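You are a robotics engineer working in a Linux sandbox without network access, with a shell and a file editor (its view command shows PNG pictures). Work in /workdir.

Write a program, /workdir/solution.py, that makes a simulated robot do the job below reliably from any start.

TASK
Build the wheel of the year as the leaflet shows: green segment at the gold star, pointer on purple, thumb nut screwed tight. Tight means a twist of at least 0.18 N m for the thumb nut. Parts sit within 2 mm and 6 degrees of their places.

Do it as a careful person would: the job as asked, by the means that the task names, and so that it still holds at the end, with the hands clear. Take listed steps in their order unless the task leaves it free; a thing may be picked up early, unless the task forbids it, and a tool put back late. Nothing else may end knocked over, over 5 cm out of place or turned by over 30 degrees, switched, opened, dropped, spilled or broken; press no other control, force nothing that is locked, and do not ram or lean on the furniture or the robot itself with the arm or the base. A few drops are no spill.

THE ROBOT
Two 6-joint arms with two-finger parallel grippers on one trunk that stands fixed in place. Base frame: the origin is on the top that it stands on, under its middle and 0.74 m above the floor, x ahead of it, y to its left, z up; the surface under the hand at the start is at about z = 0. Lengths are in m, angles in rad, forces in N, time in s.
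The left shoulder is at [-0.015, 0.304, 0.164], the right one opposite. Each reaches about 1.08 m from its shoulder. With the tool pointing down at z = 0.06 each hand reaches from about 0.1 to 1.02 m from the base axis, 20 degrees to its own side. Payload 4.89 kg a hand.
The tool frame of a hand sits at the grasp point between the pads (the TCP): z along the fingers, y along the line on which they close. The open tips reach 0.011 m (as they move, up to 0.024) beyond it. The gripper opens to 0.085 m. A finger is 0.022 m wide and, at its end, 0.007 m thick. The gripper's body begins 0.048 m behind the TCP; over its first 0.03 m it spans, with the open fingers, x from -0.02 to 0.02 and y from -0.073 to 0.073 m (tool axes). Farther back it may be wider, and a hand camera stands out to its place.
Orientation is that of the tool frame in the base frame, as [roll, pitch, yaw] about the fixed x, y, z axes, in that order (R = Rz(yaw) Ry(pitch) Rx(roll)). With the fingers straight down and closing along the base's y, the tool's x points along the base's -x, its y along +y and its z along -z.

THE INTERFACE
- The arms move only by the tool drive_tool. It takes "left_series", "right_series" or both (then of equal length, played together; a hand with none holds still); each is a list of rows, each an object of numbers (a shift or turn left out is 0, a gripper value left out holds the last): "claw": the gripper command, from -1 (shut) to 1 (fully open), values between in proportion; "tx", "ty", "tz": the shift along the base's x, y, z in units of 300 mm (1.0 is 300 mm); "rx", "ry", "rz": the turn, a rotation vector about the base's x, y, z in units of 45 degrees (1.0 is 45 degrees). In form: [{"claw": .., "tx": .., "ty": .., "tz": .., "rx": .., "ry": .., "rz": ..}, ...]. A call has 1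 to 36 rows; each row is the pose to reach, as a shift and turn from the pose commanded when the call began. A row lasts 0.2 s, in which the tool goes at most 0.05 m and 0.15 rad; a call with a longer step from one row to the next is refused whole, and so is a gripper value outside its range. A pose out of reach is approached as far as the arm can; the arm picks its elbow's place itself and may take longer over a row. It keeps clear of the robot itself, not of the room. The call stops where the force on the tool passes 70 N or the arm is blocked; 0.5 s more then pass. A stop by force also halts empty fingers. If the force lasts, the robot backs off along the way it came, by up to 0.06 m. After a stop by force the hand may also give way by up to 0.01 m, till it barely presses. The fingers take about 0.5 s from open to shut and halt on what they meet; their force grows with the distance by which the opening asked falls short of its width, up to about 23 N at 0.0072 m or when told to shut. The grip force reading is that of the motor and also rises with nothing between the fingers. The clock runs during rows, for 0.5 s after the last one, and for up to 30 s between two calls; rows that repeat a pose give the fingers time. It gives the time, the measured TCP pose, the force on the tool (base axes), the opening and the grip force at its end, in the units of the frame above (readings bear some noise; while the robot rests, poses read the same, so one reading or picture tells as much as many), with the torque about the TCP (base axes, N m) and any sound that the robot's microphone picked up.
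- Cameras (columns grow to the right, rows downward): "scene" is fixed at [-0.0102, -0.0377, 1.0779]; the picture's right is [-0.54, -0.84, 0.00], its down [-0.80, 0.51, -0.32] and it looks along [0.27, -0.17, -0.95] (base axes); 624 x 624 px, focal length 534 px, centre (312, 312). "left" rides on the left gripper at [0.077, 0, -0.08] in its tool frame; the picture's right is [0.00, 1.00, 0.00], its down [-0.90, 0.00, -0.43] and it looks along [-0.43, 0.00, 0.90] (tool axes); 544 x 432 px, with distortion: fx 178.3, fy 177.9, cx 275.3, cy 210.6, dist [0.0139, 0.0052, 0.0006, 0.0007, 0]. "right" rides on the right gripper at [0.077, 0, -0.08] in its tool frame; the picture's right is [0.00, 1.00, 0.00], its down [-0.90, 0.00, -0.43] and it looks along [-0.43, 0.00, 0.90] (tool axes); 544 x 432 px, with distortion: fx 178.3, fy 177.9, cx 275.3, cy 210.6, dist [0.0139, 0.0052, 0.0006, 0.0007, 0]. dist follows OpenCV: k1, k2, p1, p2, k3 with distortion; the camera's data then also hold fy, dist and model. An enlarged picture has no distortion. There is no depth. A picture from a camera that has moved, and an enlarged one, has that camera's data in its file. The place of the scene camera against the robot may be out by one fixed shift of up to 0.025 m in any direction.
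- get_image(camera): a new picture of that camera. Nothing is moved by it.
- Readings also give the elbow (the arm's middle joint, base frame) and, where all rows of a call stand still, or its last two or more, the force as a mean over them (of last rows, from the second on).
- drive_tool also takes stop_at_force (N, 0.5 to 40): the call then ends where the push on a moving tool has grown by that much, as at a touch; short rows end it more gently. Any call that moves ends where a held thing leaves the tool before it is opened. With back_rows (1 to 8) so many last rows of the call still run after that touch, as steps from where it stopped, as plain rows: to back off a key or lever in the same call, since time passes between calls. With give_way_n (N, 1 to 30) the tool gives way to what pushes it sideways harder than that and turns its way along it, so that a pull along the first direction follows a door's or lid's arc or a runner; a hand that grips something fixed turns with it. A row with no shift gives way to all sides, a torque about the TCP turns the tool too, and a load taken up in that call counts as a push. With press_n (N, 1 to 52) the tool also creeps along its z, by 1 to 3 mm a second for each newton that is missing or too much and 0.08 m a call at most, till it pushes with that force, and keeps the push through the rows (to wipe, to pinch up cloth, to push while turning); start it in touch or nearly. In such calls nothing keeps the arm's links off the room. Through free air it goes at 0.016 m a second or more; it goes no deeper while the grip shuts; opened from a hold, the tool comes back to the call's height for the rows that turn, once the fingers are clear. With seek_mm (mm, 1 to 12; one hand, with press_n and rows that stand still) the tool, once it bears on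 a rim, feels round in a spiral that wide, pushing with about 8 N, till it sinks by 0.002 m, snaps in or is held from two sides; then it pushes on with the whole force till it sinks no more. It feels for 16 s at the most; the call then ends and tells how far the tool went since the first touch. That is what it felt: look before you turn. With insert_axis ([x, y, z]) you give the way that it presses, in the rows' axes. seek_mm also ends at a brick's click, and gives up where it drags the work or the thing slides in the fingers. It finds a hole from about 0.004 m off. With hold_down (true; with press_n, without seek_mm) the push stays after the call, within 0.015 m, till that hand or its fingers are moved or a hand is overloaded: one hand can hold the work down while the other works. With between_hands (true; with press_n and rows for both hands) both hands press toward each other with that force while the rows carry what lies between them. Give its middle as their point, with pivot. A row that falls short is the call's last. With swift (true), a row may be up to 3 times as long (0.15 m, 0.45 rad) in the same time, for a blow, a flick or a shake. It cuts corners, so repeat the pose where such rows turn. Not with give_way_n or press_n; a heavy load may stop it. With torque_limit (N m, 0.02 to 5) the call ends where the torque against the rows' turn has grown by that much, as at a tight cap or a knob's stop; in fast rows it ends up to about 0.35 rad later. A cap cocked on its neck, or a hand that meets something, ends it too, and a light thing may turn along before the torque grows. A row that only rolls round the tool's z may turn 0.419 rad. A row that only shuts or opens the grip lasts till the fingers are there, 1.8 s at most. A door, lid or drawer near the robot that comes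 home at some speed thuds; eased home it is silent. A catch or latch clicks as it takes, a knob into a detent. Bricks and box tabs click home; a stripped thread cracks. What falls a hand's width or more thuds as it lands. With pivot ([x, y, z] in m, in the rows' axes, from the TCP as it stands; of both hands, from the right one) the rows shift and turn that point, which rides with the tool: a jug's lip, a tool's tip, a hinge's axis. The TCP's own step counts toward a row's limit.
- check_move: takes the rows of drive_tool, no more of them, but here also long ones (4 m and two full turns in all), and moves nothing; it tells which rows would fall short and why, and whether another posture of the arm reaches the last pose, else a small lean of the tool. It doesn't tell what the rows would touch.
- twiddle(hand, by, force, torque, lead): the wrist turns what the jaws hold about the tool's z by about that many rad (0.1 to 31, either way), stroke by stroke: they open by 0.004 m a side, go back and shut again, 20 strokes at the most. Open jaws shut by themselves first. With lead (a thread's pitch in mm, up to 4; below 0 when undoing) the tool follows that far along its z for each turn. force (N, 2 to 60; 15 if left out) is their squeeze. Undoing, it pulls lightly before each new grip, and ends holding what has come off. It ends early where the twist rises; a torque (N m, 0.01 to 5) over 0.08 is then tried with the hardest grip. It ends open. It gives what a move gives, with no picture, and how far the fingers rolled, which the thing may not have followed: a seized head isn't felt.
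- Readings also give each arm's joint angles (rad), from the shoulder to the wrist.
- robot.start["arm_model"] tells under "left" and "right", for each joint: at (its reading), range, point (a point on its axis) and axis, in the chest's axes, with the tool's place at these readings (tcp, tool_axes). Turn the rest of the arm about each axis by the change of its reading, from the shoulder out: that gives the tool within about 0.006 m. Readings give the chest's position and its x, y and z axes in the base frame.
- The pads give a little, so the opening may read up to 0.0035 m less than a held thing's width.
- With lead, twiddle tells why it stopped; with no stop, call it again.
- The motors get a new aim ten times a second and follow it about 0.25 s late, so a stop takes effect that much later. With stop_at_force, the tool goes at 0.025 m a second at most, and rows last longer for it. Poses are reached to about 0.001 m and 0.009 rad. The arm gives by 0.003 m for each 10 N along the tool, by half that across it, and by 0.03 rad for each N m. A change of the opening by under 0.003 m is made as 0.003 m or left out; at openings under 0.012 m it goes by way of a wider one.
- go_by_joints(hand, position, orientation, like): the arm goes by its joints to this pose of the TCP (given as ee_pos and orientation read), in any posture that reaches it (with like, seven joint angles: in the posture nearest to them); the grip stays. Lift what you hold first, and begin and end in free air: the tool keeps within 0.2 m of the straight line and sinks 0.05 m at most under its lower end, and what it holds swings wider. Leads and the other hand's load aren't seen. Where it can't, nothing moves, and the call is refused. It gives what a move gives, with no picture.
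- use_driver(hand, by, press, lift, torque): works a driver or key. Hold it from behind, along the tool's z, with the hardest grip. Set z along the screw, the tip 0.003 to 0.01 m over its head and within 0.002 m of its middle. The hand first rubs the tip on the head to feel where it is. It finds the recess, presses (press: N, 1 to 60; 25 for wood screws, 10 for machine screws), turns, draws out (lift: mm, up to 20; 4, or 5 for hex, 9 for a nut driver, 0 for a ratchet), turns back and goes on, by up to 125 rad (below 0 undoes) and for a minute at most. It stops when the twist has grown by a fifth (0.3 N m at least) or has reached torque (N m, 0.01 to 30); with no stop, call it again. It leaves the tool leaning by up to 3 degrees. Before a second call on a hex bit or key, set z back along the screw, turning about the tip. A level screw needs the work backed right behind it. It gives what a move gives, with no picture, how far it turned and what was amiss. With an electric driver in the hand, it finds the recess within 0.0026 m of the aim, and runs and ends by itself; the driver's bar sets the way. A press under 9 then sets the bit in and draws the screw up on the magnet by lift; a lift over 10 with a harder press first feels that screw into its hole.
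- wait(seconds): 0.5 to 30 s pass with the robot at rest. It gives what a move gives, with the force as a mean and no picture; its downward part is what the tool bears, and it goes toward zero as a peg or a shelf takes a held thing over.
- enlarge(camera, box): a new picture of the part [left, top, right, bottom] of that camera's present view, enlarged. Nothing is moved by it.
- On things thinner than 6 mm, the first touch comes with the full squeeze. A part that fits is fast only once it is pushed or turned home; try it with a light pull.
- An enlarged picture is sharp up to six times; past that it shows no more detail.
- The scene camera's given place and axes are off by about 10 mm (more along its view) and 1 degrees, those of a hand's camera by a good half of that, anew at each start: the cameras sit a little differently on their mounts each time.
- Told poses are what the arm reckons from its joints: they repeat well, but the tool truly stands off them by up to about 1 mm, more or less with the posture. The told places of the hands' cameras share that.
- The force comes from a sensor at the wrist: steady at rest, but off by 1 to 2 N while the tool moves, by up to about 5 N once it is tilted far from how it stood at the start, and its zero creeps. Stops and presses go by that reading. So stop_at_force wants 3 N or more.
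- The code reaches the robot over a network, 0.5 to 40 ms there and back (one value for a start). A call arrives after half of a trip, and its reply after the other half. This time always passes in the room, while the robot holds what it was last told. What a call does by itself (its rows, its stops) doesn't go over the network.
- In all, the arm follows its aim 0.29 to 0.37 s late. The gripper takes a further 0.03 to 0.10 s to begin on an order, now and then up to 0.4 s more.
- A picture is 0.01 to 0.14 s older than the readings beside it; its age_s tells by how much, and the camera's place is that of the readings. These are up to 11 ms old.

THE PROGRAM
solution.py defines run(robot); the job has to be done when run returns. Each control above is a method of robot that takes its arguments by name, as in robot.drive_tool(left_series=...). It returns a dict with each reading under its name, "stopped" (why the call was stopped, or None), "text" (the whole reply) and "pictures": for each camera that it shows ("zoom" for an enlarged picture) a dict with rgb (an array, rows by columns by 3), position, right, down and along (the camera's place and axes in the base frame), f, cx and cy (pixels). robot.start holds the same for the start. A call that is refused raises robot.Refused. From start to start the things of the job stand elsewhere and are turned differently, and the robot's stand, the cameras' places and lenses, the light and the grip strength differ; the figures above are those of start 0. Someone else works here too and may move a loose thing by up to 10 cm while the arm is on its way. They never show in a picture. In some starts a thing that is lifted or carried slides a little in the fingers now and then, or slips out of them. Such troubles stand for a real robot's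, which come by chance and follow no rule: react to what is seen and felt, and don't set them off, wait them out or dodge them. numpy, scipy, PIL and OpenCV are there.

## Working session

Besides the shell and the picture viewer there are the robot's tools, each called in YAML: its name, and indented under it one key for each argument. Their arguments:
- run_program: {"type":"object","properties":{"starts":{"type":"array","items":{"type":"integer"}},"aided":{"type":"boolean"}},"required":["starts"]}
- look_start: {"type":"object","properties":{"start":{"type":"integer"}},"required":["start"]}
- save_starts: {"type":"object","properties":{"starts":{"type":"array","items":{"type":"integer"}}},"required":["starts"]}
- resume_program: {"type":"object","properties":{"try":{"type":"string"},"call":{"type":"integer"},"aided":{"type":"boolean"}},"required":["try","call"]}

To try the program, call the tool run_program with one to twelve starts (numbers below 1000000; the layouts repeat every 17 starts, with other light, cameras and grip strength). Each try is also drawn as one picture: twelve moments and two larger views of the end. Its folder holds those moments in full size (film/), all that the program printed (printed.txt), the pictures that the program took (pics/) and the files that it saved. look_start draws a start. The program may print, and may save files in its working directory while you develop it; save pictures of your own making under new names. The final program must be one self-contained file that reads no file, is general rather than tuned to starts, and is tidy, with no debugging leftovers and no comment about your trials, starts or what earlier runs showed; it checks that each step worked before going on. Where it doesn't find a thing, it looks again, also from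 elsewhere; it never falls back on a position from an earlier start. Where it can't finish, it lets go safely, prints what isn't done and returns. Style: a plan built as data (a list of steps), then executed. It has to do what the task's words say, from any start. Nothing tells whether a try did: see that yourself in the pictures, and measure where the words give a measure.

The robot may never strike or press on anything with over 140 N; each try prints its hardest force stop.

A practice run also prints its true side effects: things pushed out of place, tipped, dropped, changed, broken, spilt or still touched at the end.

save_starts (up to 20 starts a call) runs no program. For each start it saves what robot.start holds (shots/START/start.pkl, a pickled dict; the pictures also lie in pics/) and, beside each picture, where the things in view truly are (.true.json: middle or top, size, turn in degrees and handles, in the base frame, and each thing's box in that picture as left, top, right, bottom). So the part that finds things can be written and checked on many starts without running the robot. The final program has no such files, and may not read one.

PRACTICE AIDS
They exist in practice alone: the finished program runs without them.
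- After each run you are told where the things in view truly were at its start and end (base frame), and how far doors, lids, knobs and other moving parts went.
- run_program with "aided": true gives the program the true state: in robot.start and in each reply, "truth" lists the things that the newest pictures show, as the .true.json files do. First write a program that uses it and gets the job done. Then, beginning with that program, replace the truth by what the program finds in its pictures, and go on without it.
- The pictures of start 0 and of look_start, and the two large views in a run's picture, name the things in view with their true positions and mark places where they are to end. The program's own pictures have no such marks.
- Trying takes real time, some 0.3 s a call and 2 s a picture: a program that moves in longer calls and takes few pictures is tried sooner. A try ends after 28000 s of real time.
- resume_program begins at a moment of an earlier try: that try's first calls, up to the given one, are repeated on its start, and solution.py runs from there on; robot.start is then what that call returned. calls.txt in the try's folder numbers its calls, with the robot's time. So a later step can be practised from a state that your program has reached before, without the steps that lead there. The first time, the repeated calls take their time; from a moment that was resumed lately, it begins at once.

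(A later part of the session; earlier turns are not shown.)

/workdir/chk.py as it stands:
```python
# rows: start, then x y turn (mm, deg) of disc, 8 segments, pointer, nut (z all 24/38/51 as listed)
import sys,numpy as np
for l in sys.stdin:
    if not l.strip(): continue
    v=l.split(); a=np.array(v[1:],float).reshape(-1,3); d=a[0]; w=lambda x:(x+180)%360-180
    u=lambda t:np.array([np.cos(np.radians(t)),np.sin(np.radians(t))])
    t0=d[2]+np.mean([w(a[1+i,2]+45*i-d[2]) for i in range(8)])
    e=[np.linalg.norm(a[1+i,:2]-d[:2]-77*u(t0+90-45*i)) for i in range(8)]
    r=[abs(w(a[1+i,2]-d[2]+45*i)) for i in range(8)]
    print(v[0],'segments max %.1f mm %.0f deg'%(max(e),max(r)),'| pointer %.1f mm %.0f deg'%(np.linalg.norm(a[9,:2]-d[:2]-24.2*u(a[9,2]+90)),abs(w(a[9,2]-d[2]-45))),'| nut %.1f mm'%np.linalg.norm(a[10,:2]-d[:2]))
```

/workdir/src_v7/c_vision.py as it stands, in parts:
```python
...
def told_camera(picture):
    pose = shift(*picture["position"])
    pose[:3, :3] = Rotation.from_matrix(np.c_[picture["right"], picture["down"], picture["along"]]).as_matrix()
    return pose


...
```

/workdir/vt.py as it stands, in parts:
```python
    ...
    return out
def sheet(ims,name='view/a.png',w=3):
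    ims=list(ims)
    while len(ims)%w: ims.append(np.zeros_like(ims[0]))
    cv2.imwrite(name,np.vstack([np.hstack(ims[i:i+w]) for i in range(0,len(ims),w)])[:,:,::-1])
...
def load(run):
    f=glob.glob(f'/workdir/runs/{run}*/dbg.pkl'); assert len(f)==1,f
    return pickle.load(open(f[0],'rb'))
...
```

run_program:
  starts: [31013,48271,52709,64007,77351,89119,104729,230563,350377,479909,611953,882377]

```text
start 31013: the program ran to its end; ended at 615 s after 299 calls; force stops 0; side effects: none; picture: runs/027_start31013/film.png
truly, at the start (base frame, m): slate disc middle [0.335, -0.105, 0.027], turned -87.0 degrees; yule segment middle [0.24, -0.3, 0.008], turned -82.0 degrees; imbolc segment middle [0.285, 0.22, 0.008], turned 8.0 degrees; ostara segment middle [0.233, -0.527, 0.008], turned 82.0 degrees; beltane segment middle [0.167, 0.105, 0.008], turned -105.0 degrees; litha segment middle [0.297, 0.147, 0.008], turned 178.0 degrees; lammas segment middle [0.208, -0.401, 0.008], turned -122.0 degrees; mabon segment middle [0.122, 0.229, 0.008], turned 113.0 degrees; samhain segment middle [0.42, -0.313, 0.008], turned -75.0 degrees; pointer middle [0.452, 0.125, 0.005], turned -155.0 degrees; thumb nut middle [0.385, -0.413, 0.009], turned -157.0 degrees; pigment bottle middle [0.37, -0.7, 0.061], turned -98.0 degrees; pigment bottle middle [0.45, -0.72, 0.061], turned -90.0 degrees; leaflet middle [0.63, -0.135, 0.133], turned -84.0 degrees; glitter jar middle [0.51, -0.65, 0.026], turned -90.0 degrees
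truly, at the end (base frame, m): slate disc middle [0.333, -0.105, 0.027], turned -87.0 degrees; yule segment middle [0.41, -0.101, 0.024], turned -87.0 degrees; imbolc segment middle [0.391, -0.157, 0.024], turned -131.0 degrees; ostara segment middle [0.338, -0.182, 0.024], turned -177.0 degrees; beltane segment middle [0.282, -0.163, 0.024], turned 138.0 degrees; litha segment middle [0.257, -0.109, 0.024], turned 94.0 degrees; lammas segment middle [0.276, -0.054, 0.024], turned 48.0 degrees; mabon segment middle [0.329, -0.028, 0.024], turned 3.0 degrees; samhain segment middle [0.385, -0.048, 0.024], turned -42.0 degrees; pointer middle [0.35, -0.087, 0.038], turned -42.0 degrees; thumb nut middle [0.333, -0.105, 0.051], turned -175.0 degrees; journal middle [0.39, 0.491, 0.009], turned -101.0 degrees; leaflet middle [0.63, -0.135, 0.133], turned -84.0 degrees; pigment bottle middle [0.37, -0.7, 0.061], turned -98.0 degrees; glitter jar middle [0.51, -0.65, 0.026], turned -90.0 degrees
The wheel is built: segments and pointer seen in place, thumb nut tight.

start 48271: the program ran to its end; ended at 705 s after 362 calls; force stops 0; side effects: none; picture: runs/027_start48271/film.png
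truly, at the start (base frame, m): slate disc middle [0.361, 0.009, 0.027], turned -90.0 degrees; yule segment middle [0.104, -0.155, 0.008], turned -108.0 degrees; imbolc segment middle [0.383, 0.357, 0.008], turned -63.0 degrees; ostara segment middle [0.453, -0.333, 0.008], turned -150.0 degrees; beltane segment middle [0.114, 0.207, 0.008], turned 166.0 degrees; litha segment middle [0.311, 0.235, 0.008], turned -72.0 degrees; lammas segment middle [0.151, -0.31, 0.008], turned -78.0 degrees; mabon segment middle [0.191, 0.43, 0.008], turned -11.0 degrees; samhain segment middle [0.367, -0.198, 0.008], turned -105.0 degrees; pointer middle [0.461, 0.246, 0.005], turned 147.0 degrees; thumb nut middle [0.452, -0.198, 0.009], turned 23.0 degrees; leaflet middle [0.675, 0.03, 0.133], turned -95.0 degrees; glitter jar middle [0.51, -0.55, 0.026], turned -90.0 degrees; pigment bottle middle [0.45, -0.62, 0.061], turned -90.0 degrees
truly, at the end (base frame, m): slate disc middle [0.36, 0.008, 0.027], turned -90.0 degrees; yule segment middle [0.437, 0.008, 0.024], turned -90.0 degrees; imbolc segment middle [0.414, -0.046, 0.024], turned -135.0 degrees; ostara segment middle [0.36, -0.068, 0.024], turned 179.0 degrees; beltane segment middle [0.306, -0.046, 0.024], turned 135.0 degrees; litha segment middle [0.283, 0.009, 0.024], turned 89.0 degrees; lammas segment middle [0.306, 0.063, 0.024], turned 45.0 degrees; mabon segment middle [0.361, 0.085, 0.024], turned -1.0 degrees; samhain segment middle [0.415, 0.062, 0.024], turned -46.0 degrees; pointer middle [0.378, 0.025, 0.038], turned -46.0 degrees; thumb nut middle [0.36, 0.008, 0.051], turned 4.0 degrees; pigment bottle middle [0.37, -0.6, 0.061], turned -98.0 degrees; glitter jar middle [0.51, -0.55, 0.026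], turned -90.0 degrees; pigment bottle middle [0.45, -0.62, 0.061], turned -90.0 degrees; journal middle [0.39, 0.591, 0.009], turned -101.0 degrees
mount green - the part was not where it had been seen
mount blue - the part has slipped from the fingers
The wheel is built: segments and pointer seen in place, thumb nut tight.

start 52709: the program ran to its end; ended at 697 s after 367 calls; force stops 0; side effects: none; picture: runs/027_start52709/film.png
truly, at the start (base frame, m): slate disc middle [0.34, -0.006, 0.027], turned -94.0 degrees; imbolc segment middle [0.33, 0.371, 0.008], turned -71.0 degrees; ostara segment middle [0.357, -0.32, 0.008], turned -73.0 degrees; beltane segment middle [0.246, 0.206, 0.008], turned 140.0 degrees; litha segment middle [0.392, 0.182, 0.008], turned -87.0 degrees; lammas segment middle [0.167, -0.278, 0.008], turned -123.0 degrees; samhain segment middle [0.364, -0.211, 0.008], turned -81.0 degrees; pointer middle [0.51, 0.322, 0.005], turned -6.0 degrees; thumb nut middle [0.456, -0.242, 0.009], turned -59.0 degrees; leaflet middle [0.655, 0.049, 0.133], turned -93.0 degrees; glitter jar middle [0.51, -0.55, 0.026], turned -90.0 degrees; pigment bottle middle [0.45, -0.62, 0.061], turned -90.0 degrees; pigment bottle middle [0.37, -0.6, 0.061], turned -98.0 degrees
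truly, at the end (base frame, m): slate disc middle [0.338, -0.007, 0.027], turned -94.0 degrees; yule segment middle [0.415, -0.012, 0.024], turned -94.0 degrees; imbolc segment middle [0.389, -0.064, 0.024], turned -139.0 degrees; ostara segment middle [0.333, -0.084, 0.024], turned 176.0 degrees; beltane segment middle [0.281, -0.058, 0.024], turned 131.0 degrees; litha segment middle [0.262, -0.002, 0.024], turned 86.0 degrees; lammas segment middle [0.288, 0.051, 0.024], turned 41.0 degrees; mabon segment middle [0.343, 0.07, 0.024], turned -4.0 degrees; samhain segment middle [0.396, 0.044, 0.024], turned -49.0 degrees; pointer middle [0.356, 0.009, 0.038], turned -49.0 degrees; thumb nut middle [0.338, -0.007, 0.051], turned -85.0 degrees; pigment bottle middle [0.37, -0.6, 0.061], turned -98.0 degrees; glitter jar middle [0.51, -0.55, 0.026], turned -90.0 degrees; pigment bottle middle [0.45, -0.62, 0.061], turned -90.0 degrees; journal middle [0.39, 0.591, 0.009], turned -101.0 degrees
mount green - from close by, this is not the green part
mount yellow - the part has slipped from the fingers
mount pink - the part was not where it had been seen
mount blue - the part has slipped from the fingers
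mount purple - the part has slipped from the fingers
The wheel is built: segments and pointer seen in place, thumb nut tight.

start 64007: the program ran to its end; ended at 631 s after 324 calls; force stops 0; side effects: none; picture: runs/027_start64007/film.png
truly, at the start (base frame, m): slate disc middle [0.341, -0.066, 0.027], turned -100.0 degrees; yule segment middle [0.108, -0.277, 0.008], turned 67.0 degrees; imbolc segment middle [0.355, 0.25, 0.008], turned -179.0 degrees; ostara segment middle [0.418, -0.439, 0.008], turned 117.0 degrees; beltane segment middle [0.142, 0.122, 0.008], turned -103.0 degrees; litha segment middle [0.299, 0.144, 0.008], turned -98.0 degrees; lammas segment middle [0.235, -0.453, 0.008], turned 106.0 degrees; mabon segment middle [0.191, 0.225, 0.008], turned 147.0 degrees; samhain segment middle [0.324, -0.273, 0.008], turned -151.0 degrees; pointer middle [0.471, 0.179, 0.005], turned -145.0 degrees; thumb nut middle [0.478, -0.285, 0.009], turned -129.0 degrees; leaflet middle [0.623, -0.12, 0.133], turned -91.0 degrees; glitter jar middle [0.51, -0.6, 0.026], turned -90.0 degrees; pigment bottle middle [0.45, -0.67, 0.061], turned -90.0 degrees; pigment bottle middle [0.37, -0.65, 0.061], turned -98.0 degrees
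truly, at the end (base frame, m): slate disc middle [0.34, -0.066, 0.027], turned -100.0 degrees; yule segment middle [0.416, -0.08, 0.024], turned -100.0 degrees; imbolc segment middle [0.384, -0.13, 0.024], turned -144.0 degrees; ostara segment middle [0.327, -0.142, 0.024], turned 170.0 degrees; beltane segment middle [0.277, -0.11, 0.024], turned 125.0 degrees; litha segment middle [0.265, -0.053, 0.024], turned 79.0 degrees; lammas segment middle [0.297, -0.003, 0.024], turned 35.0 degrees; mabon segment middle [0.354, 0.009, 0.024], turned -10.0 degrees; samhain segment middle [0.403, -0.022, 0.024], turned -56.0 degrees; pointer middle [0.36, -0.052, 0.038], turned -55.0 degrees; thumb nut middle [0.34, -0.066, 0.051], turned -154.0 degrees; journal middle [0.39, 0.541, 0.009], turned -101.0 degrees; pigment bottle middle [0.37, -0.65, 0.061], turned -98.0 degrees; glitter jar middle [0.51, -0.6, 0.026], turned -90.0 degrees; pigment bottle middle [0.45, -0.67, 0.061], turned -90.0 degrees; leaflet middle [0.623, -0.12, 0.133], turned -91.0 degrees
The wheel is built: segments and pointer seen in place, thumb nut tight.

start 77351: the program ran to its end; ended at 606 s after 309 calls; force stops 0; side effects: none; picture: runs/027_start77351/film.png
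truly, at the start (base frame, m): slate disc middle [0.259, -0.042, 0.027], turned -94.0 degrees; yule segment middle [0.066, -0.197, 0.008], turned -71.0 degrees; imbolc segment middle [0.398, 0.305, 0.008], turned 57.0 degrees; ostara segment middle [0.416, -0.394, 0.008], turned 6.0 degrees; beltane segment middle [0.169, 0.16, 0.008], turned -100.0 degrees; litha segment middle [0.301, 0.171, 0.008], turned 78.0 degrees; lammas segment middle [0.237, -0.426, 0.008], turned 110.0 degrees; mabon segment middle [0.233, 0.327, 0.008], turned 6.0 degrees; samhain segment middle [0.31, -0.288, 0.008], turned -87.0 degrees; pointer middle [0.508, 0.207, 0.005], turned 115.0 degrees; thumb nut middle [0.391, -0.244, 0.009], turned -105.0 degrees; leaflet middle [0.573, -0.085, 0.133], turned -96.0 degrees; glitter jar middle [0.46, -0.6, 0.026], turned -90.0 degrees; pigment bottle middle [0.4, -0.67, 0.061], turned -90.0 degrees; pigment bottle middle [0.32, -0.65, 0.061], turned -98.0 degrees
truly, at the end (base frame, m): slate disc middle [0.258, -0.043, 0.027], turned -94.0 degrees; yule segment middle [0.334, -0.048, 0.024], turned -94.0 degrees; imbolc segment middle [0.308, -0.101, 0.024], turned -139.0 degrees; ostara segment middle [0.252, -0.12, 0.024], turned 176.0 degrees; beltane segment middle [0.2, -0.093, 0.024], turned 131.0 degrees; litha segment middle [0.181, -0.038, 0.024], turned 86.0 degrees; lammas segment middle [0.207, 0.015, 0.024], turned 41.0 degrees; mabon segment middle [0.263, 0.034, 0.024], turned -4.0 degrees; samhain segment middle [0.315, 0.007, 0.024], turned -49.0 degrees; pointer middle [0.275, -0.027, 0.038], turned -48.0 degrees; thumb nut middle [0.258, -0.043, 0.051], turned -114.0 degrees; journal middle [0.34, 0.541, 0.009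], turned -101.0 degrees; glitter jar middle [0.46, -0.6, 0.026], turned -90.0 degrees; pigment bottle middle [0.32, -0.65, 0.061], turned -98.0 degrees; pigment bottle middle [0.4, -0.67, 0.061], turned -90.0 degrees; leaflet middle [0.573, -0.085, 0.133], turned -96.0 degrees
mount white - from close by, this is not the white part
mount nut - the part has slipped from the fingers
The wheel is built: segments and pointer seen in place, thumb nut tight.

start 89119: the program ran to its end; ended at 726 s after 339 calls; force stops 0; side effects: none; picture: runs/027_start89119/film.png
truly, at the start (base frame, m): slate disc middle [0.335, -0.105, 0.027], turned -87.0 degrees; yule segment middle [0.24, -0.3, 0.008], turned -82.0 degrees; imbolc segment middle [0.285, 0.22, 0.008], turned 8.0 degrees; ostara segment middle [0.233, -0.527, 0.008], turned 82.0 degrees; beltane segment middle [0.167, 0.105, 0.008], turned -105.0 degrees; litha segment middle [0.297, 0.147, 0.008], turned 178.0 degrees; lammas segment middle [0.208, -0.401, 0.008], turned -122.0 degrees; samhain segment middle [0.419, -0.314, 0.008], turned -75.0 degrees; pointer middle [0.452, 0.125, 0.005], turned -155.0 degrees; thumb nut middle [0.385, -0.413, 0.009], turned -157.0 degrees; pigment bottle middle [0.37, -0.7, 0.061], turned -98.0 degrees; pigment bottle middle [0.45, -0.72, 0.061], turned -90.0 degrees; leaflet middle [0.63, -0.135, 0.133], turned -85.0 degrees; glitter jar middle [0.51, -0.65, 0.026], turned -90.0 degrees
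truly, at the end (base frame, m): slate disc middle [0.333, -0.106, 0.027], turned -87.0 degrees; yule segment middle [0.409, -0.102, 0.024], turned -87.0 degrees; imbolc segment middle [0.39, -0.158, 0.024], turned -132.0 degrees; ostara segment middle [0.336, -0.183, 0.024], turned -177.0 degrees; beltane segment middle [0.281, -0.164, 0.024], turned 138.0 degrees; litha segment middle [0.256, -0.11, 0.024], turned 93.0 degrees; lammas segment middle [0.275, -0.054, 0.024], turned 48.0 degrees; mabon segment middle [0.328, -0.029, 0.024], turned 3.0 degrees; samhain segment middle [0.384, -0.049, 0.024], turned -42.0 degrees; pointer middle [0.349, -0.088, 0.038], turned -42.0 degrees; thumb nut middle [0.333, -0.106, 0.051], turned -156.0 degrees; journal middle [0.39, 0.49, 0.009], turned -101.0 degrees; pigment bottle middle [0.37, -0.7, 0.061], turned -98.0 degrees; leaflet middle [0.63, -0.135, 0.133], turned -85.0 degrees; glitter jar middle [0.51, -0.65, 0.026], turned -90.0 degrees
mount white - from close by, this is not the white part
mount blue - the part has slipped from the fingers
tighten - the nut does not become tight
The wheel is built: segments and pointer seen in place, thumb nut tight.

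start 104729: the program ran to its end; ended at 597 s after 304 calls; force stops 0; side effects: none; picture: runs/027_start104729/film.png
truly, at the start (base frame, m): slate disc middle [0.34, -0.006, 0.027], turned -94.0 degrees; yule segment middle [0.147, -0.161, 0.008], turned -92.0 degrees; imbolc segment middle [0.331, 0.371, 0.008], turned -71.0 degrees; ostara segment middle [0.357, -0.32, 0.008], turned -73.0 degrees; beltane segment middle [0.247, 0.206, 0.008], turned 140.0 degrees; litha segment middle [0.392, 0.182, 0.008], turned -87.0 degrees; lammas segment middle [0.167, -0.278, 0.008], turned -123.0 degrees; mabon segment middle [0.116, 0.277, 0.008], turned 57.0 degrees; samhain segment middle [0.364, -0.212, 0.008], turned -81.0 degrees; pointer middle [0.511, 0.322, 0.005], turned -6.0 degrees; thumb nut middle [0.456, -0.243, 0.009], turned -59.0 degrees; leaflet middle [0.655, 0.048, 0.133], turned -93.0 degrees; glitter jar middle [0.51, -0.55, 0.026], turned -90.0 degrees
truly, at the end (base frame, m): slate disc middle [0.263, -0.036, 0.027], turned -95.0 degrees; yule segment middle [0.34, -0.043, 0.024], turned -95.0 degrees; imbolc segment middle [0.312, -0.095, 0.024], turned -140.0 degrees; ostara segment middle [0.256, -0.113, 0.024], turned 175.0 degrees; beltane segment middle [0.204, -0.086, 0.024], turned 130.0 degrees; litha segment middle [0.186, -0.03, 0.024], turned 85.0 degrees; lammas segment middle [0.214, 0.023, 0.024], turned 40.0 degrees; mabon segment middle [0.269, 0.041, 0.024], turned -5.0 degrees; samhain segment middle [0.322, 0.013, 0.024], turned -50.0 degrees; pointer middle [0.282, -0.02, 0.038], turned -50.0 degrees; thumb nut middle [0.263, -0.036, 0.051], turned -81.0 degrees; pigment bottle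 middle [0.37, -0.6, 0.061], turned -98.0 degrees; glitter jar middle [0.51, -0.55, 0.026], turned -90.0 degrees; pigment bottle middle [0.45, -0.62, 0.061], turned -90.0 degrees; journal middle [0.39, 0.59, 0.009], turned -101.0 degrees
survey left - too few clear pictures to calibrate the left camera
The wheel is built: segments and pointer seen in place, thumb nut tight.

start 230563: the program ran to its end; ended at 608 s after 297 calls; force stops 0; side effects: none; picture: runs/027_start230563/film.png
truly, at the start (base frame, m): slate disc middle [0.34, -0.006, 0.027], turned -94.0 degrees; yule segment middle [0.147, -0.161, 0.008], turned -92.0 degrees; imbolc segment middle [0.331, 0.371, 0.008], turned -71.0 degrees; ostara segment middle [0.357, -0.32, 0.008], turned -73.0 degrees; beltane segment middle [0.247, 0.206, 0.008], turned 140.0 degrees; litha segment middle [0.392, 0.182, 0.008], turned -87.0 degrees; lammas segment middle [0.167, -0.278, 0.008], turned -123.0 degrees; mabon segment middle [0.116, 0.277, 0.008], turned 57.0 degrees; samhain segment middle [0.364, -0.212, 0.008], turned -81.0 degrees; pointer middle [0.511, 0.322, 0.005], turned -6.0 degrees; thumb nut middle [0.456, -0.243, 0.009], turned -59.0 degrees; leaflet middle [0.655, 0.048, 0.133], turned -93.0 degrees; glitter jar middle [0.51, -0.55, 0.026], turned -90.0 degrees; pigment bottle middle [0.45, -0.62, 0.061], turned -90.0 degrees; pigment bottle middle [0.37, -0.6, 0.061], turned -98.0 degrees
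truly, at the end (base frame, m): slate disc middle [0.339, -0.007, 0.027], turned -94.0 degrees; yule segment middle [0.416, -0.012, 0.024], turned -94.0 degrees; imbolc segment middle [0.389, -0.064, 0.024], turned -139.0 degrees; ostara segment middle [0.334, -0.083, 0.024], turned 176.0 degrees; beltane segment middle [0.281, -0.058, 0.024], turned 131.0 degrees; litha segment middle [0.262, -0.001, 0.024], turned 86.0 degrees; lammas segment middle [0.288, 0.051, 0.024], turned 42.0 degrees; mabon segment middle [0.343, 0.07, 0.024], turned -4.0 degrees; samhain segment middle [0.396, 0.044, 0.024], turned -49.0 degrees; pointer middle [0.357, 0.01, 0.038], turned -49.0 degrees; thumb nut middle [0.339, -0.007, 0.051], turned -67.0 degrees; pigment bottle middle [0.37, -0.6, 0.061], turned -98.0 degrees; glitter jar middle [0.51, -0.55, 0.026], turned -90.0 degrees; pigment bottle middle [0.45, -0.62, 0.061], turned -90.0 degrees; journal middle [0.39, 0.59, 0.009], turned -101.0 degrees
mount nut - the part has slipped from the fingers
The wheel is built: segments and pointer seen in place, thumb nut tight.

start 350377: the program ran to its end; ended at 625 s after 318 calls; force stops 0; side effects: none; picture: runs/027_start350377/film.png
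truly, at the start (base frame, m): slate disc middle [0.271, 0.01, 0.027], turned -87.0 degrees; yule segment middle [0.195, -0.209, 0.008], turned -82.0 degrees; imbolc segment middle [0.383, 0.314, 0.008], turned 4.0 degrees; ostara segment middle [0.491, -0.299, 0.008], turned 74.0 degrees; beltane segment middle [0.161, 0.213, 0.008], turned 152.0 degrees; litha segment middle [0.455, 0.108, 0.008], turned -70.0 degrees; lammas segment middle [0.177, -0.338, 0.008], turned 30.0 degrees; mabon segment middle [0.139, 0.298, 0.008], turned 6.0 degrees; samhain segment middle [0.359, -0.221, 0.008], turned -106.0 degrees; pointer middle [0.428, 0.215, 0.005], turned 91.0 degrees; thumb nut middle [0.443, -0.164, 0.009], turned 131.0 degrees; leaflet middle [0.641, 0.043, 0.133], turned -84.0 degrees; glitter jar middle [0.51, -0.55, 0.026], turned -90.0 degrees; pigment bottle middle [0.45, -0.62, 0.061], turned -90.0 degrees; pigment bottle middle [0.37, -0.6, 0.061], turned -98.0 degrees
truly, at the end (base frame, m): slate disc middle [0.27, 0.008, 0.027], turned -87.0 degrees; yule segment middle [0.347, 0.012, 0.024], turned -87.0 degrees; imbolc segment middle [0.327, -0.043, 0.024], turned -132.0 degrees; ostara segment middle [0.274, -0.068, 0.024], turned -177.0 degrees; beltane segment middle [0.219, -0.049, 0.024], turned 138.0 degrees; litha segment middle [0.193, 0.004, 0.024], turned 93.0 degrees; lammas segment middle [0.213, 0.06, 0.024], turned 48.0 degrees; mabon segment middle [0.266, 0.085, 0.024], turned 3.0 degrees; samhain segment middle [0.322, 0.065, 0.024], turned -42.0 degrees; pointer middle [0.287, 0.026, 0.038], turned -43.0 degrees; thumb nut middle [0.27, 0.008, 0.051], turned 113.0 degrees; pigment bottle middle [0.37, -0.6, 0.061],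 turned -98.0 degrees; glitter jar middle [0.51, -0.55, 0.026], turned -90.0 degrees; pigment bottle middle [0.45, -0.62, 0.061], turned -90.0 degrees; journal middle [0.39, 0.59, 0.009], turned -101.0 degrees
mount green - the part was not where it had been seen
mount purple - the part has slipped from the fingers
The wheel is built: segments and pointer seen in place, thumb nut tight.

start 479909: the program ran to its end; ended at 676 s after 339 calls; force stops 0; side effects: none; picture: runs/027_start479909/film.png
truly, at the start (base frame, m): slate disc middle [0.329, -0.048, 0.027], turned -92.0 degrees; yule segment middle [0.187, -0.243, 0.008], turned -46.0 degrees; imbolc segment middle [0.382, 0.285, 0.008], turned -86.0 degrees; ostara segment middle [0.412, -0.398, 0.008], turned 103.0 degrees; beltane segment middle [0.189, 0.215, 0.008], turned -164.0 degrees; litha segment middle [0.298, 0.166, 0.008], turned -65.0 degrees; lammas segment middle [0.217, -0.444, 0.008], turned -100.0 degrees; mabon segment middle [0.231, 0.333, 0.008], turned 47.0 degrees; samhain segment middle [0.289, -0.259, 0.008], turned -97.0 degrees; pointer middle [0.405, 0.179, 0.005], turned -176.0 degrees; thumb nut middle [0.44, -0.221, 0.009], turned -131.0 degrees; leaflet middle [0.642, -0.151, 0.133], turned -76.0 degrees; glitter jar middle [0.51, -0.6, 0.026], turned -90.0 degrees
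truly, at the end (base frame, m): slate disc middle [0.328, -0.049, 0.027], turned -92.0 degrees; yule segment middle [0.405, -0.051, 0.024], turned -92.0 degrees; imbolc segment middle [0.381, -0.105, 0.024], turned -138.0 degrees; ostara segment middle [0.326, -0.126, 0.024], turned 178.0 degrees; beltane segment middle [0.272, -0.102, 0.024], turned 133.0 degrees; litha segment middle [0.251, -0.047, 0.024], turned 88.0 degrees; lammas segment middle [0.274, 0.007, 0.024], turned 43.0 degrees; mabon segment middle [0.33, 0.028, 0.024], turned -1.0 degrees; samhain segment middle [0.384, 0.004, 0.024], turned -47.0 degrees; pointer middle [0.345, -0.032, 0.038], turned -46.0 degrees; thumb nut middle [0.328, -0.049, 0.051], turned -154.0 degrees; journal middle [0.39, 0.54, 0.009], turned -101.0 degrees; pigment bottle middle [0.37, -0.65, 0.061], turned -98.0 degrees; glitter jar middle [0.51, -0.6, 0.026], turned -90.0 degrees; pigment bottle middle [0.45, -0.67, 0.061], turned -90.0 degrees; leaflet middle [0.642, -0.151, 0.133], turned -76.0 degrees
mount blue - the part was not where it had been seen
The wheel is built: segments and pointer seen in place, thumb nut tight.

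start 611953: the program ran to its end; ended at 610 s after 300 calls; force stops 0; side effects: none; picture: runs/027_start611953/film.png
truly, at the start (base frame, m): slate disc middle [0.282, -0.014, 0.027], turned -83.0 degrees; yule segment middle [0.17, -0.221, 0.008], turned -83.0 degrees; imbolc segment middle [0.34, 0.427, 0.008], turned 41.0 degrees; ostara segment middle [0.355, -0.343, 0.008], turned 166.0 degrees; beltane segment middle [0.186, 0.19, 0.008], turned -113.0 degrees; litha segment middle [0.337, 0.21, 0.008], turned -5.0 degrees; lammas segment middle [0.242, -0.373, 0.008], turned -44.0 degrees; samhain segment middle [0.297, -0.229, 0.008], turned -5.0 degrees; pointer middle [0.433, 0.22, 0.005], turned -176.0 degrees; thumb nut middle [0.471, -0.239, 0.009], turned 136.0 degrees; leaflet middle [0.599, 0.102, 0.133], turned -87.0 degrees; glitter jar middle [0.51, -0.55, 0.026], turned -90.0 degrees; pigment bottle middle [0.45, -0.62, 0.061], turned -90.0 degrees; pigment bottle middle [0.37, -0.6, 0.061], turned -98.0 degrees
truly, at the end (base frame, m): slate disc middle [0.281, -0.015, 0.027], turned -83.0 degrees; yule segment middle [0.358, -0.006, 0.024], turned -83.0 degrees; imbolc segment middle [0.342, -0.063, 0.024], turned -128.0 degrees; ostara segment middle [0.29, -0.091, 0.024], turned -173.0 degrees; beltane segment middle [0.234, -0.076, 0.024], turned 142.0 degrees; litha segment middle [0.205, -0.024, 0.024], turned 97.0 degrees; lammas segment middle [0.221, 0.033, 0.024], turned 52.0 degrees; mabon segment middle [0.273, 0.061, 0.024], turned 7.0 degrees; samhain segment middle [0.329, 0.045, 0.024], turned -38.0 degrees; pointer middle [0.296, 0.004, 0.038], turned -39.0 degrees; thumb nut middle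 [0.281, -0.015, 0.051], turned 128.0 degrees; pigment bottle middle [0.37, -0.6, 0.061], turned -98.0 degrees; glitter jar middle [0.51, -0.55, 0.026], turned -90.0 degrees; pigment bottle middle [0.45, -0.62, 0.061], turned -90.0 degrees; journal middle [0.39, 0.59, 0.009], turned -101.0 degrees; leaflet middle [0.599, 0.102, 0.133], turned -87.0 degrees
mount yellow - the part has slipped from the fingers
The wheel is built: segments and pointer seen in place, thumb nut tight.

start 882377: the program ran to its end; ended at 617 s after 327 calls; force stops 0; side effects: none; picture: runs/027_start882377/film.png
truly, at the start (base frame, m): slate disc middle [0.34, -0.006, 0.027], turned -94.0 degrees; yule segment middle [0.147, -0.161, 0.008], turned -92.0 degrees; imbolc segment middle [0.33, 0.371, 0.008], turned -71.0 degrees; ostara segment middle [0.357, -0.32, 0.008], turned -73.0 degrees; beltane segment middle [0.246, 0.206, 0.008], turned 140.0 degrees; litha segment middle [0.392, 0.182, 0.008], turned -87.0 degrees; lammas segment middle [0.167, -0.278, 0.008], turned -123.0 degrees; samhain segment middle [0.364, -0.211, 0.008], turned -81.0 degrees; pointer middle [0.51, 0.322, 0.005], turned -6.0 degrees; thumb nut middle [0.456, -0.242, 0.009], turned -59.0 degrees; leaflet middle [0.655, 0.049, 0.133], turned -93.0 degrees; glitter jar middle [0.51, -0.55, 0.026], turned -90.0 degrees
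truly, at the end (base frame, m): slate disc middle [0.339, -0.007, 0.027], turned -94.0 degrees; yule segment middle [0.416, -0.012, 0.024], turned -94.0 degrees; imbolc segment middle [0.39, -0.065, 0.024], turned -139.0 degrees; ostara segment middle [0.334, -0.084, 0.024], turned 176.0 degrees; beltane segment middle [0.281, -0.057, 0.024], turned 131.0 degrees; litha segment middle [0.262, -0.001, 0.024], turned 86.0 degrees; lammas segment middle [0.288, 0.051, 0.024], turned 41.0 degrees; mabon segment middle [0.344, 0.07, 0.024], turned -4.0 degrees; samhain segment middle [0.397, 0.044, 0.024], turned -49.0 degrees; pointer middle [0.357, 0.009, 0.038], turned -49.0 degrees; thumb nut middle [0.339, -0.007, 0.051], turned -79.0 degrees; pigment bottle middle [0.37, -0.6, 0.061], turned -98.0 degrees; glitter jar middle [0.51, -0.55, 0.026], turned -90.0 degrees; pigment bottle middle [0.45, -0.62, 0.061], turned -90.0 degrees; journal middle [0.39, 0.591, 0.009], turned -101.0 degrees
mount orange - the part has slipped from the fingers
mount purple - the part has slipped from the fingers
The wheel is built: segments and pointer seen in place, thumb nut tight.
```

```bash
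cd /workdir; sed -n '285,339p' runs/027_start89119/calls.txt | tr '\n' ';'; echo; echo; head -24 runs/027_start104729/calls.txt | tr '\n' ';'; python3 - <<'E'
import cv2,numpy as np,glob,json
fs=sorted(glob.glob('runs/027_start104729/pics/*_zoom.png'))[:8]; ims=[]
for f in fs:
    im=cv2.imread(f); k=min(400/im.shape[1],330/im.shape[0]); im=cv2.resize(im,None,fx=k,fy=k,interpolation=cv2.INTER_AREA)
    o=np.zeros((330,400,3),np.uint8); o[:im.shape[0],:im.shape[1]]=im[:330,:400]; p=json.load(open(f[:-3]+'json'))['position']
    cv2.putText(o,f.split('/')[-1][:3]+' cam '+str(np.round(p,2)),(3,16),0,0.5,(0,255,255),1); ims.append(o)
cv2.imwrite('view/a.png',np.vstack([np.hstack(ims[:4]),np.hstack(ims[4:])]))
E
```

```text
285 433.0 s drive_tool;286 434.4 s drive_tool;287 434.5 s enlarge;288 434.5 s check_move;289 435.8 s drive_tool;290 435.8 s enlarge;291 437.1 s drive_tool;292 439.2 s drive_tool;293 503.4 s twiddle;294 504.4 s drive_tool;295 505.9 s drive_tool;296 506.0 s check_move;297 507.2 s drive_tool;298 507.2 s enlarge;299 508.6 s drive_tool;300 510.6 s drive_tool;301 580.9 s twiddle;302 597.1 s twiddle;303 598.2 s drive_tool;304 599.5 s drive_tool;305 599.5 s check_move;306 600.8 s drive_tool;307 600.8 s enlarge;308 602.1 s drive_tool;309 604.2 s drive_tool;310 637.0 s twiddle;311 638.1 s drive_tool;312 639.6 s drive_tool;313 639.6 s check_move;314 640.9 s drive_tool;315 640.9 s enlarge;316 642.2 s drive_tool;317 644.3 s drive_tool;318 681.5 s twiddle;319 682.8 s drive_tool;320 684.3 s drive_tool;321 684.3 s check_move;322 685.6 s drive_tool;323 685.6 s enlarge;324 685.7 s check_move;325 687.0 s drive_tool;326 687.0 s enlarge;327 688.3 s drive_tool;328 690.2 s drive_tool;329 704.1 s twiddle;330 715.8 s twiddle;331 716.8 s drive_tool;332 718.3 s drive_tool;333 718.3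 s check_move;334 719.6 s drive_tool;335 719.6 s enlarge;336 719.7 s check_move;337 722.2 s drive_tool;338 722.2 s enlarge;339 725.8 s drive_tool;

1 3.4 s drive_tool;2 6.0 s drive_tool;3 12.9 s drive_tool;4 12.9 s check_move;5 15.6 s drive_tool;6 15.6 s enlarge;7 15.8 s check_move;8 18.3 s drive_tool;9 18.3 s enlarge;10 18.5 s check_move;11 20.9 s drive_tool;12 20.9 s enlarge;13 21.0 s check_move;14 23.3 s drive_tool;15 23.3 s enlarge;16 23.4 s check_move;17 25.5 s drive_tool;18 25.5 s enlarge;19 25.6 s check_move;20 28.0 s drive_tool;21 28.1 s enlarge;22 28.1 s check_move;23 29.8 s drive_tool;24 29.8 s enlarge;
```

View /workdir/view/a.png

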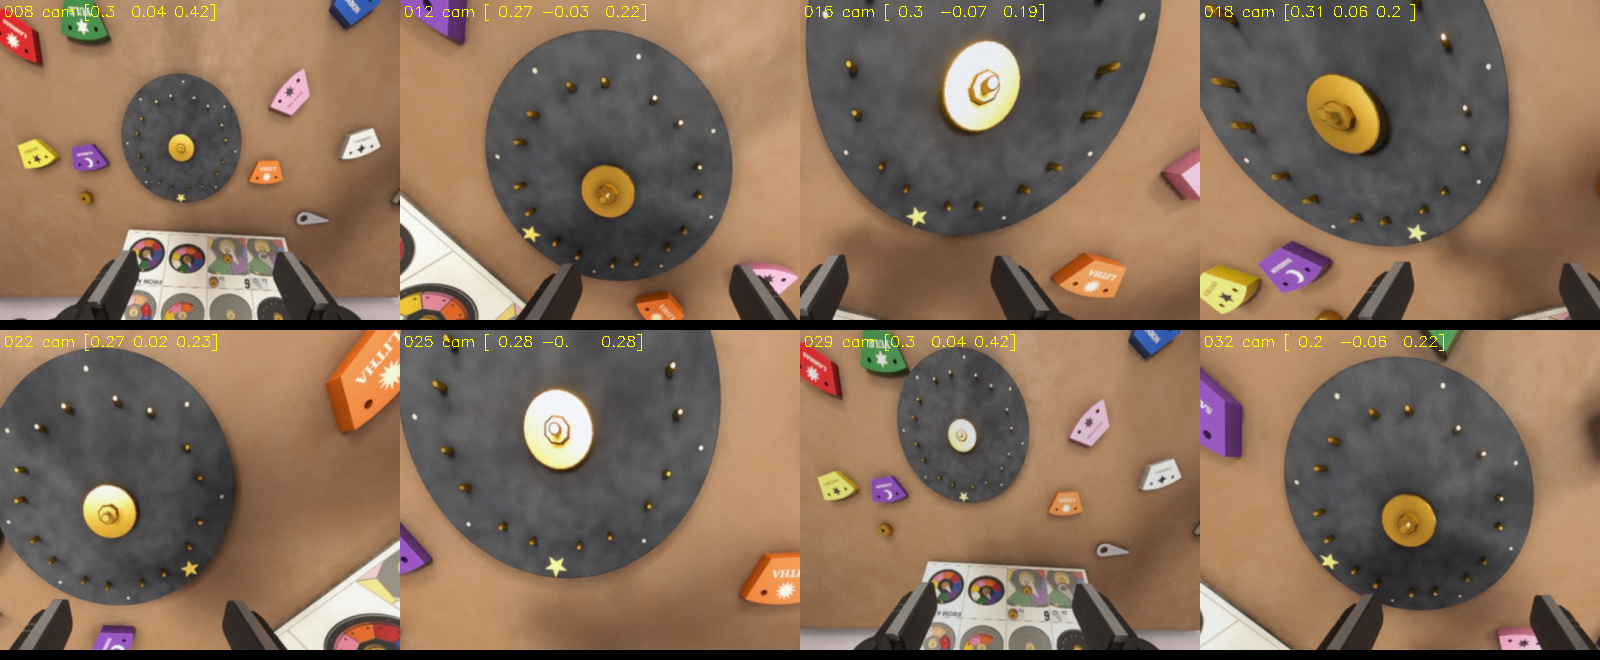

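```bash
cd /workdir; cat dbg_torque.py; cat > solution.py <<'E'
def show(tag, r):
    print(tag, "|", r["stopped"], "|", " ; ".join(l for l in r["text"].split("\n") if not l.startswith(("left_", "right_", "chest", "left j", "right j", "head"))))
def run(robot):
    s = robot.start
    hand = min(("left", "right"), key=lambda h: s[h + "_ee_pos"][2])
    print(hand, s[hand + "_ee_pos"], s[hand + "_width"], s[hand + "_wrist_force"]); show("start", s)
    for by, force, torque in ((1.5, 15, 0.26), (1.5, 15, 0.26), (6.3, 15, 0.26), (1.5, 15, 0.19), (1.5, 15, 0.22), (1.5, 40, 0.26), (1.5, 15, 0.26), (1.5, 15, 0.22)):
        r = robot.twiddle(hand=hand, by=by, force=force, torque=torque, lead=1.25)
        show(f"{by} {force} {torque} z {r[hand + '_ee_pos'][2]} F {r[hand + '_wrist_force']}", r)
E
```

```text
# ======================= development: after the job, try the nut with a smaller twist
def _probe(s):
    for twist in (0.2,):
        s.nut_height(); before = dict(_TR["thumb nut"])
        arm = s.arm
        grip = Grip(NUT, heading(arm.pose @ DOWN))
        target = shift(*s.bench.part("nut").pose[:3, 3]) @ shift(z=0.003) @ grip.pose
        arm.glide(shift(z=0.02) @ target, opening=grip.opening)
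        arm.glide(target, 0.004, stop_at_force=5)
        arm.set_opening(0)
        start = arm.pose
        r = s.robot.drive_tool(**{arm.side + "_series": arm.rows([start @ turn(z=0.004 * i) for i in range(1, 37)])}, torque_limit=twist)
        arm.read(r)
        print("probe", twist, "torque", r[arm.side + "_torque"], "rolled", rotation_between(start, arm.pose).round(3), (r["stopped"] or "")[:80])
        s.let_go(); s.nut_height()
        print("   nut yaw", before["yaw"], "->", _TR["thumb nut"]["yaw"])
Builder.probe = _probe
PLAN.insert(-1, ("probe",))
```

resume_program:
  try: "027_start89119"
  call: 302

```text
start 89119: the program ran to its end; ended at 722 s after 8 calls; force stops 0; side effects: none; picture: runs/028_start89119/film.png
truly, at the start (base frame, m): slate disc middle [0.335, -0.105, 0.027], turned -87.0 degrees; yule segment middle [0.24, -0.3, 0.008], turned -82.0 degrees; imbolc segment middle [0.285, 0.22, 0.008], turned 8.0 degrees; ostara segment middle [0.233, -0.527, 0.008], turned 82.0 degrees; beltane segment middle [0.167, 0.105, 0.008], turned -105.0 degrees; litha segment middle [0.297, 0.147, 0.008], turned 178.0 degrees; lammas segment middle [0.208, -0.401, 0.008], turned -122.0 degrees; samhain segment middle [0.419, -0.314, 0.008], turned -75.0 degrees; pointer middle [0.452, 0.125, 0.005], turned -155.0 degrees; thumb nut middle [0.385, -0.413, 0.009], turned -157.0 degrees; pigment bottle middle [0.37, -0.7, 0.061], turned -98.0 degrees; pigment bottle middle [0.45, -0.72, 0.061], turned -90.0 degrees; leaflet middle [0.63, -0.135, 0.133], turned -85.0 degrees; glitter jar middle [0.51, -0.65, 0.026], turned -90.0 degrees
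truly, at the end (base frame, m): slate disc middle [0.332, -0.106, 0.027], turned -87.0 degrees; yule segment middle [0.409, -0.103, 0.024], turned -87.0 degrees; imbolc segment middle [0.389, -0.158, 0.024], turned -133.0 degrees; ostara segment middle [0.336, -0.183, 0.024], turned -177.0 degrees; beltane segment middle [0.281, -0.163, 0.024], turned 138.0 degrees; litha segment middle [0.256, -0.109, 0.024], turned 93.0 degrees; lammas segment middle [0.276, -0.054, 0.024], turned 48.0 degrees; mabon segment middle [0.329, -0.029, 0.024], turned 3.0 degrees; samhain segment middle [0.384, -0.049, 0.024], turned -42.0 degrees; pointer middle [0.349, -0.088, 0.038], turned -43.0 degrees; thumb nut middle [0.332, -0.106, 0.051], turned -156.0 degrees; leaflet middle [0.63, -0.135, 0.133], turned -85.0 degrees; journal middle [0.39, 0.49, 0.009], turned -101.0 degrees
right [0.333, -0.1063, 0.0692] 0.0445 [-0.5, 0.6, -0.1]
start | None | t: 597.1 ; fingers rolled: 1.501 ; strokes: 3
1.5 15 0.26 z 0.0693 F [0.6, 0.4, 0.2] | the twist at the wrist rose to the torque asked for | t: 610.7 ; fingers rolled: 0.349 ; strokes: 2 ; stopped: the twist at the wrist rose to the torque asked for
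1.5 15 0.26 z 0.0695 F [-0.1, -0.1, 1.2] | the twist at the wrist rose to the torque asked for | t: 622.4 ; fingers rolled: 0.0 ; strokes: 2 ; stopped: the twist at the wrist rose to the torque asked for
6.3 15 0.26 z 0.0695 F [0.0, 1.0, 0.7] | the twist at the wrist rose to the torque asked for | t: 634.7 ; fingers rolled: 0.0 ; strokes: 2 ; stopped: the twist at the wrist rose to the torque asked for
1.5 15 0.19 z 0.0696 F [0.1, 0.7, 0.5] | the twist at the wrist rose to the torque asked for | t: 645.6 ; fingers rolled: 0.0 ; strokes: 2 ; stopped: the twist at the wrist rose to the torque asked for
1.5 15 0.22 z 0.0696 F [0.2, 0.5, 0.0] | the twist at the wrist rose to the torque asked for | t: 657.6 ; fingers rolled: 0.0 ; strokes: 2 ; stopped: the twist at the wrist rose to the torque asked for
1.5 40 0.26 z 0.0698 F [-0.2, 0.4, 0.3] | the twist at the wrist rose to the torque asked for | t: 670.1 ; fingers rolled: 0.0 ; strokes: 2 ; stopped: the twist at the wrist rose to the torque asked for
1.5 15 0.26 z 0.0696 F [-1.0, 0.4, 0.7] | the twist at the wrist rose to the torque asked for | t: 700.0 ; fingers rolled: 0.559 ; strokes: 4 ; stopped: the twist at the wrist rose to the torque asked for
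1.5 15 0.22 z 0.0694 F [-0.3, 0.3, 0.0] | the twist at the wrist rose to the torque asked for | t: 721.8 ; fingers rolled: 0.716 ; strokes: 3 ; stopped: the twist at the wrist rose to the torque asked for
```

```bash
cd /workdir; cp final_1.py solution.py
```

```text
(no output)
```

```bash
cd /workdir; cmp solution.py final_1.py && echo same; python3 chk.py <<'E'
31013 333 -105 -87 410 -101 -87 391 -157 -131 338 -182 -177 282 -163 138 257 -109 94 276 -54 48 329 -28 3 385 -48 -42 350 -87 -42 333 -105 0
48271 360 8 -90 437 8 -90 414 -46 -135 360 -68 179 306 -46 135 283 9 89 306 63 45 361 85 -1 415 62 -46 378 25 -46 360 8 0
52709 338 -7 -94 415 -12 -94 389 -64 -139 333 -84 176 281 -58 131 262 -2 86 288 51 41 343 70 -4 396 44 -49 356 9 -49 338 -7 0
64007 340 -66 -100 416 -80 -100 384 -130 -144 327 -142 170 277 -110 125 265 -53 79 297 -3 35 354 9 -10 403 -22 -56 360 -52 -55 340 -66 0
77351 258 -43 -94 334 -48 -94 308 -101 -139 252 -120 176 200 -93 131 181 -38 86 207 15 41 263 34 -4 315 7 -49 275 -27 -48 258 -43 0
89119 333 -106 -87 409 -102 -87 390 -158 -132 336 -183 -177 281 -164 138 256 -110 93 275 -54 48 328 -29 3 384 -49 -42 349 -88 -42 333 -106 0
104729 263 -36 -95 340 -43 -95 312 -95 -140 256 -113 175 204 -86 130 186 -30 85 214 23 40 269 41 -5 322 13 -50 282 -20 -50 263 -36 0
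230563 339 -7 -94 416 -12 -94 389 -64 -139 334 -83 176 281 -58 131 262 -1 86 288 51 42 343 70 -4 396 44 -49 357 10 -49 339 -7 0
350377 270 8 -87 347 12 -87 327 -43 -132 274 -68 -177 219 -49 138 193 4 93 213 60 48 266 85 3 322 65 -42 287 26 -43 270 8 0
479909 328 -49 -92 405 -51 -92 381 -105 -138 326 -126 178 272 -102 133 251 -47 88 274 7 43 330 28 -1 384 4 -47 345 -32 -46 328 -49 0
611953 281 -15 -83 358 -6 -83 342 -63 -128 290 -91 -173 234 -76 142 205 -24 97 221 33 52 273 61 7 329 45 -38 296 4 -39 281 -15 0
882377 339 -7 -94 416 -12 -94 390 -65 -139 334 -84 176 281 -57 131 262 -1 86 288 51 41 344 70 -4 397 44 -49 357 9 -49 339 -7 0
E
```

```text
same
31013 segments max 0.9 mm 1 deg | pointer 0.8 mm 0 deg | nut 0.0 mm
48271 segments max 1.2 mm 1 deg | pointer 0.6 mm 1 deg | nut 0.0 mm
52709 segments max 1.2 mm 0 deg | pointer 0.3 mm 0 deg | nut 0.0 mm
64007 segments max 1.0 mm 1 deg | pointer 0.2 mm 0 deg | nut 0.0 mm
77351 segments max 1.2 mm 0 deg | pointer 1.0 mm 1 deg | nut 0.0 mm
89119 segments max 1.0 mm 0 deg | pointer 0.2 mm 0 deg | nut 0.0 mm
104729 segments max 0.8 mm 0 deg | pointer 0.6 mm 0 deg | nut 0.0 mm
230563 segments max 1.2 mm 1 deg | pointer 1.2 mm 0 deg | nut 0.0 mm
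350377 segments max 0.9 mm 0 deg | pointer 0.6 mm 1 deg | nut 0.0 mm
479909 segments max 1.5 mm 1 deg | pointer 0.4 mm 1 deg | nut 0.0 mm
611953 segments max 1.4 mm 0 deg | pointer 0.3 mm 1 deg | nut 0.0 mm
882377 segments max 0.7 mm 0 deg | pointer 0.3 mm 0 deg | nut 0.0 mm
```

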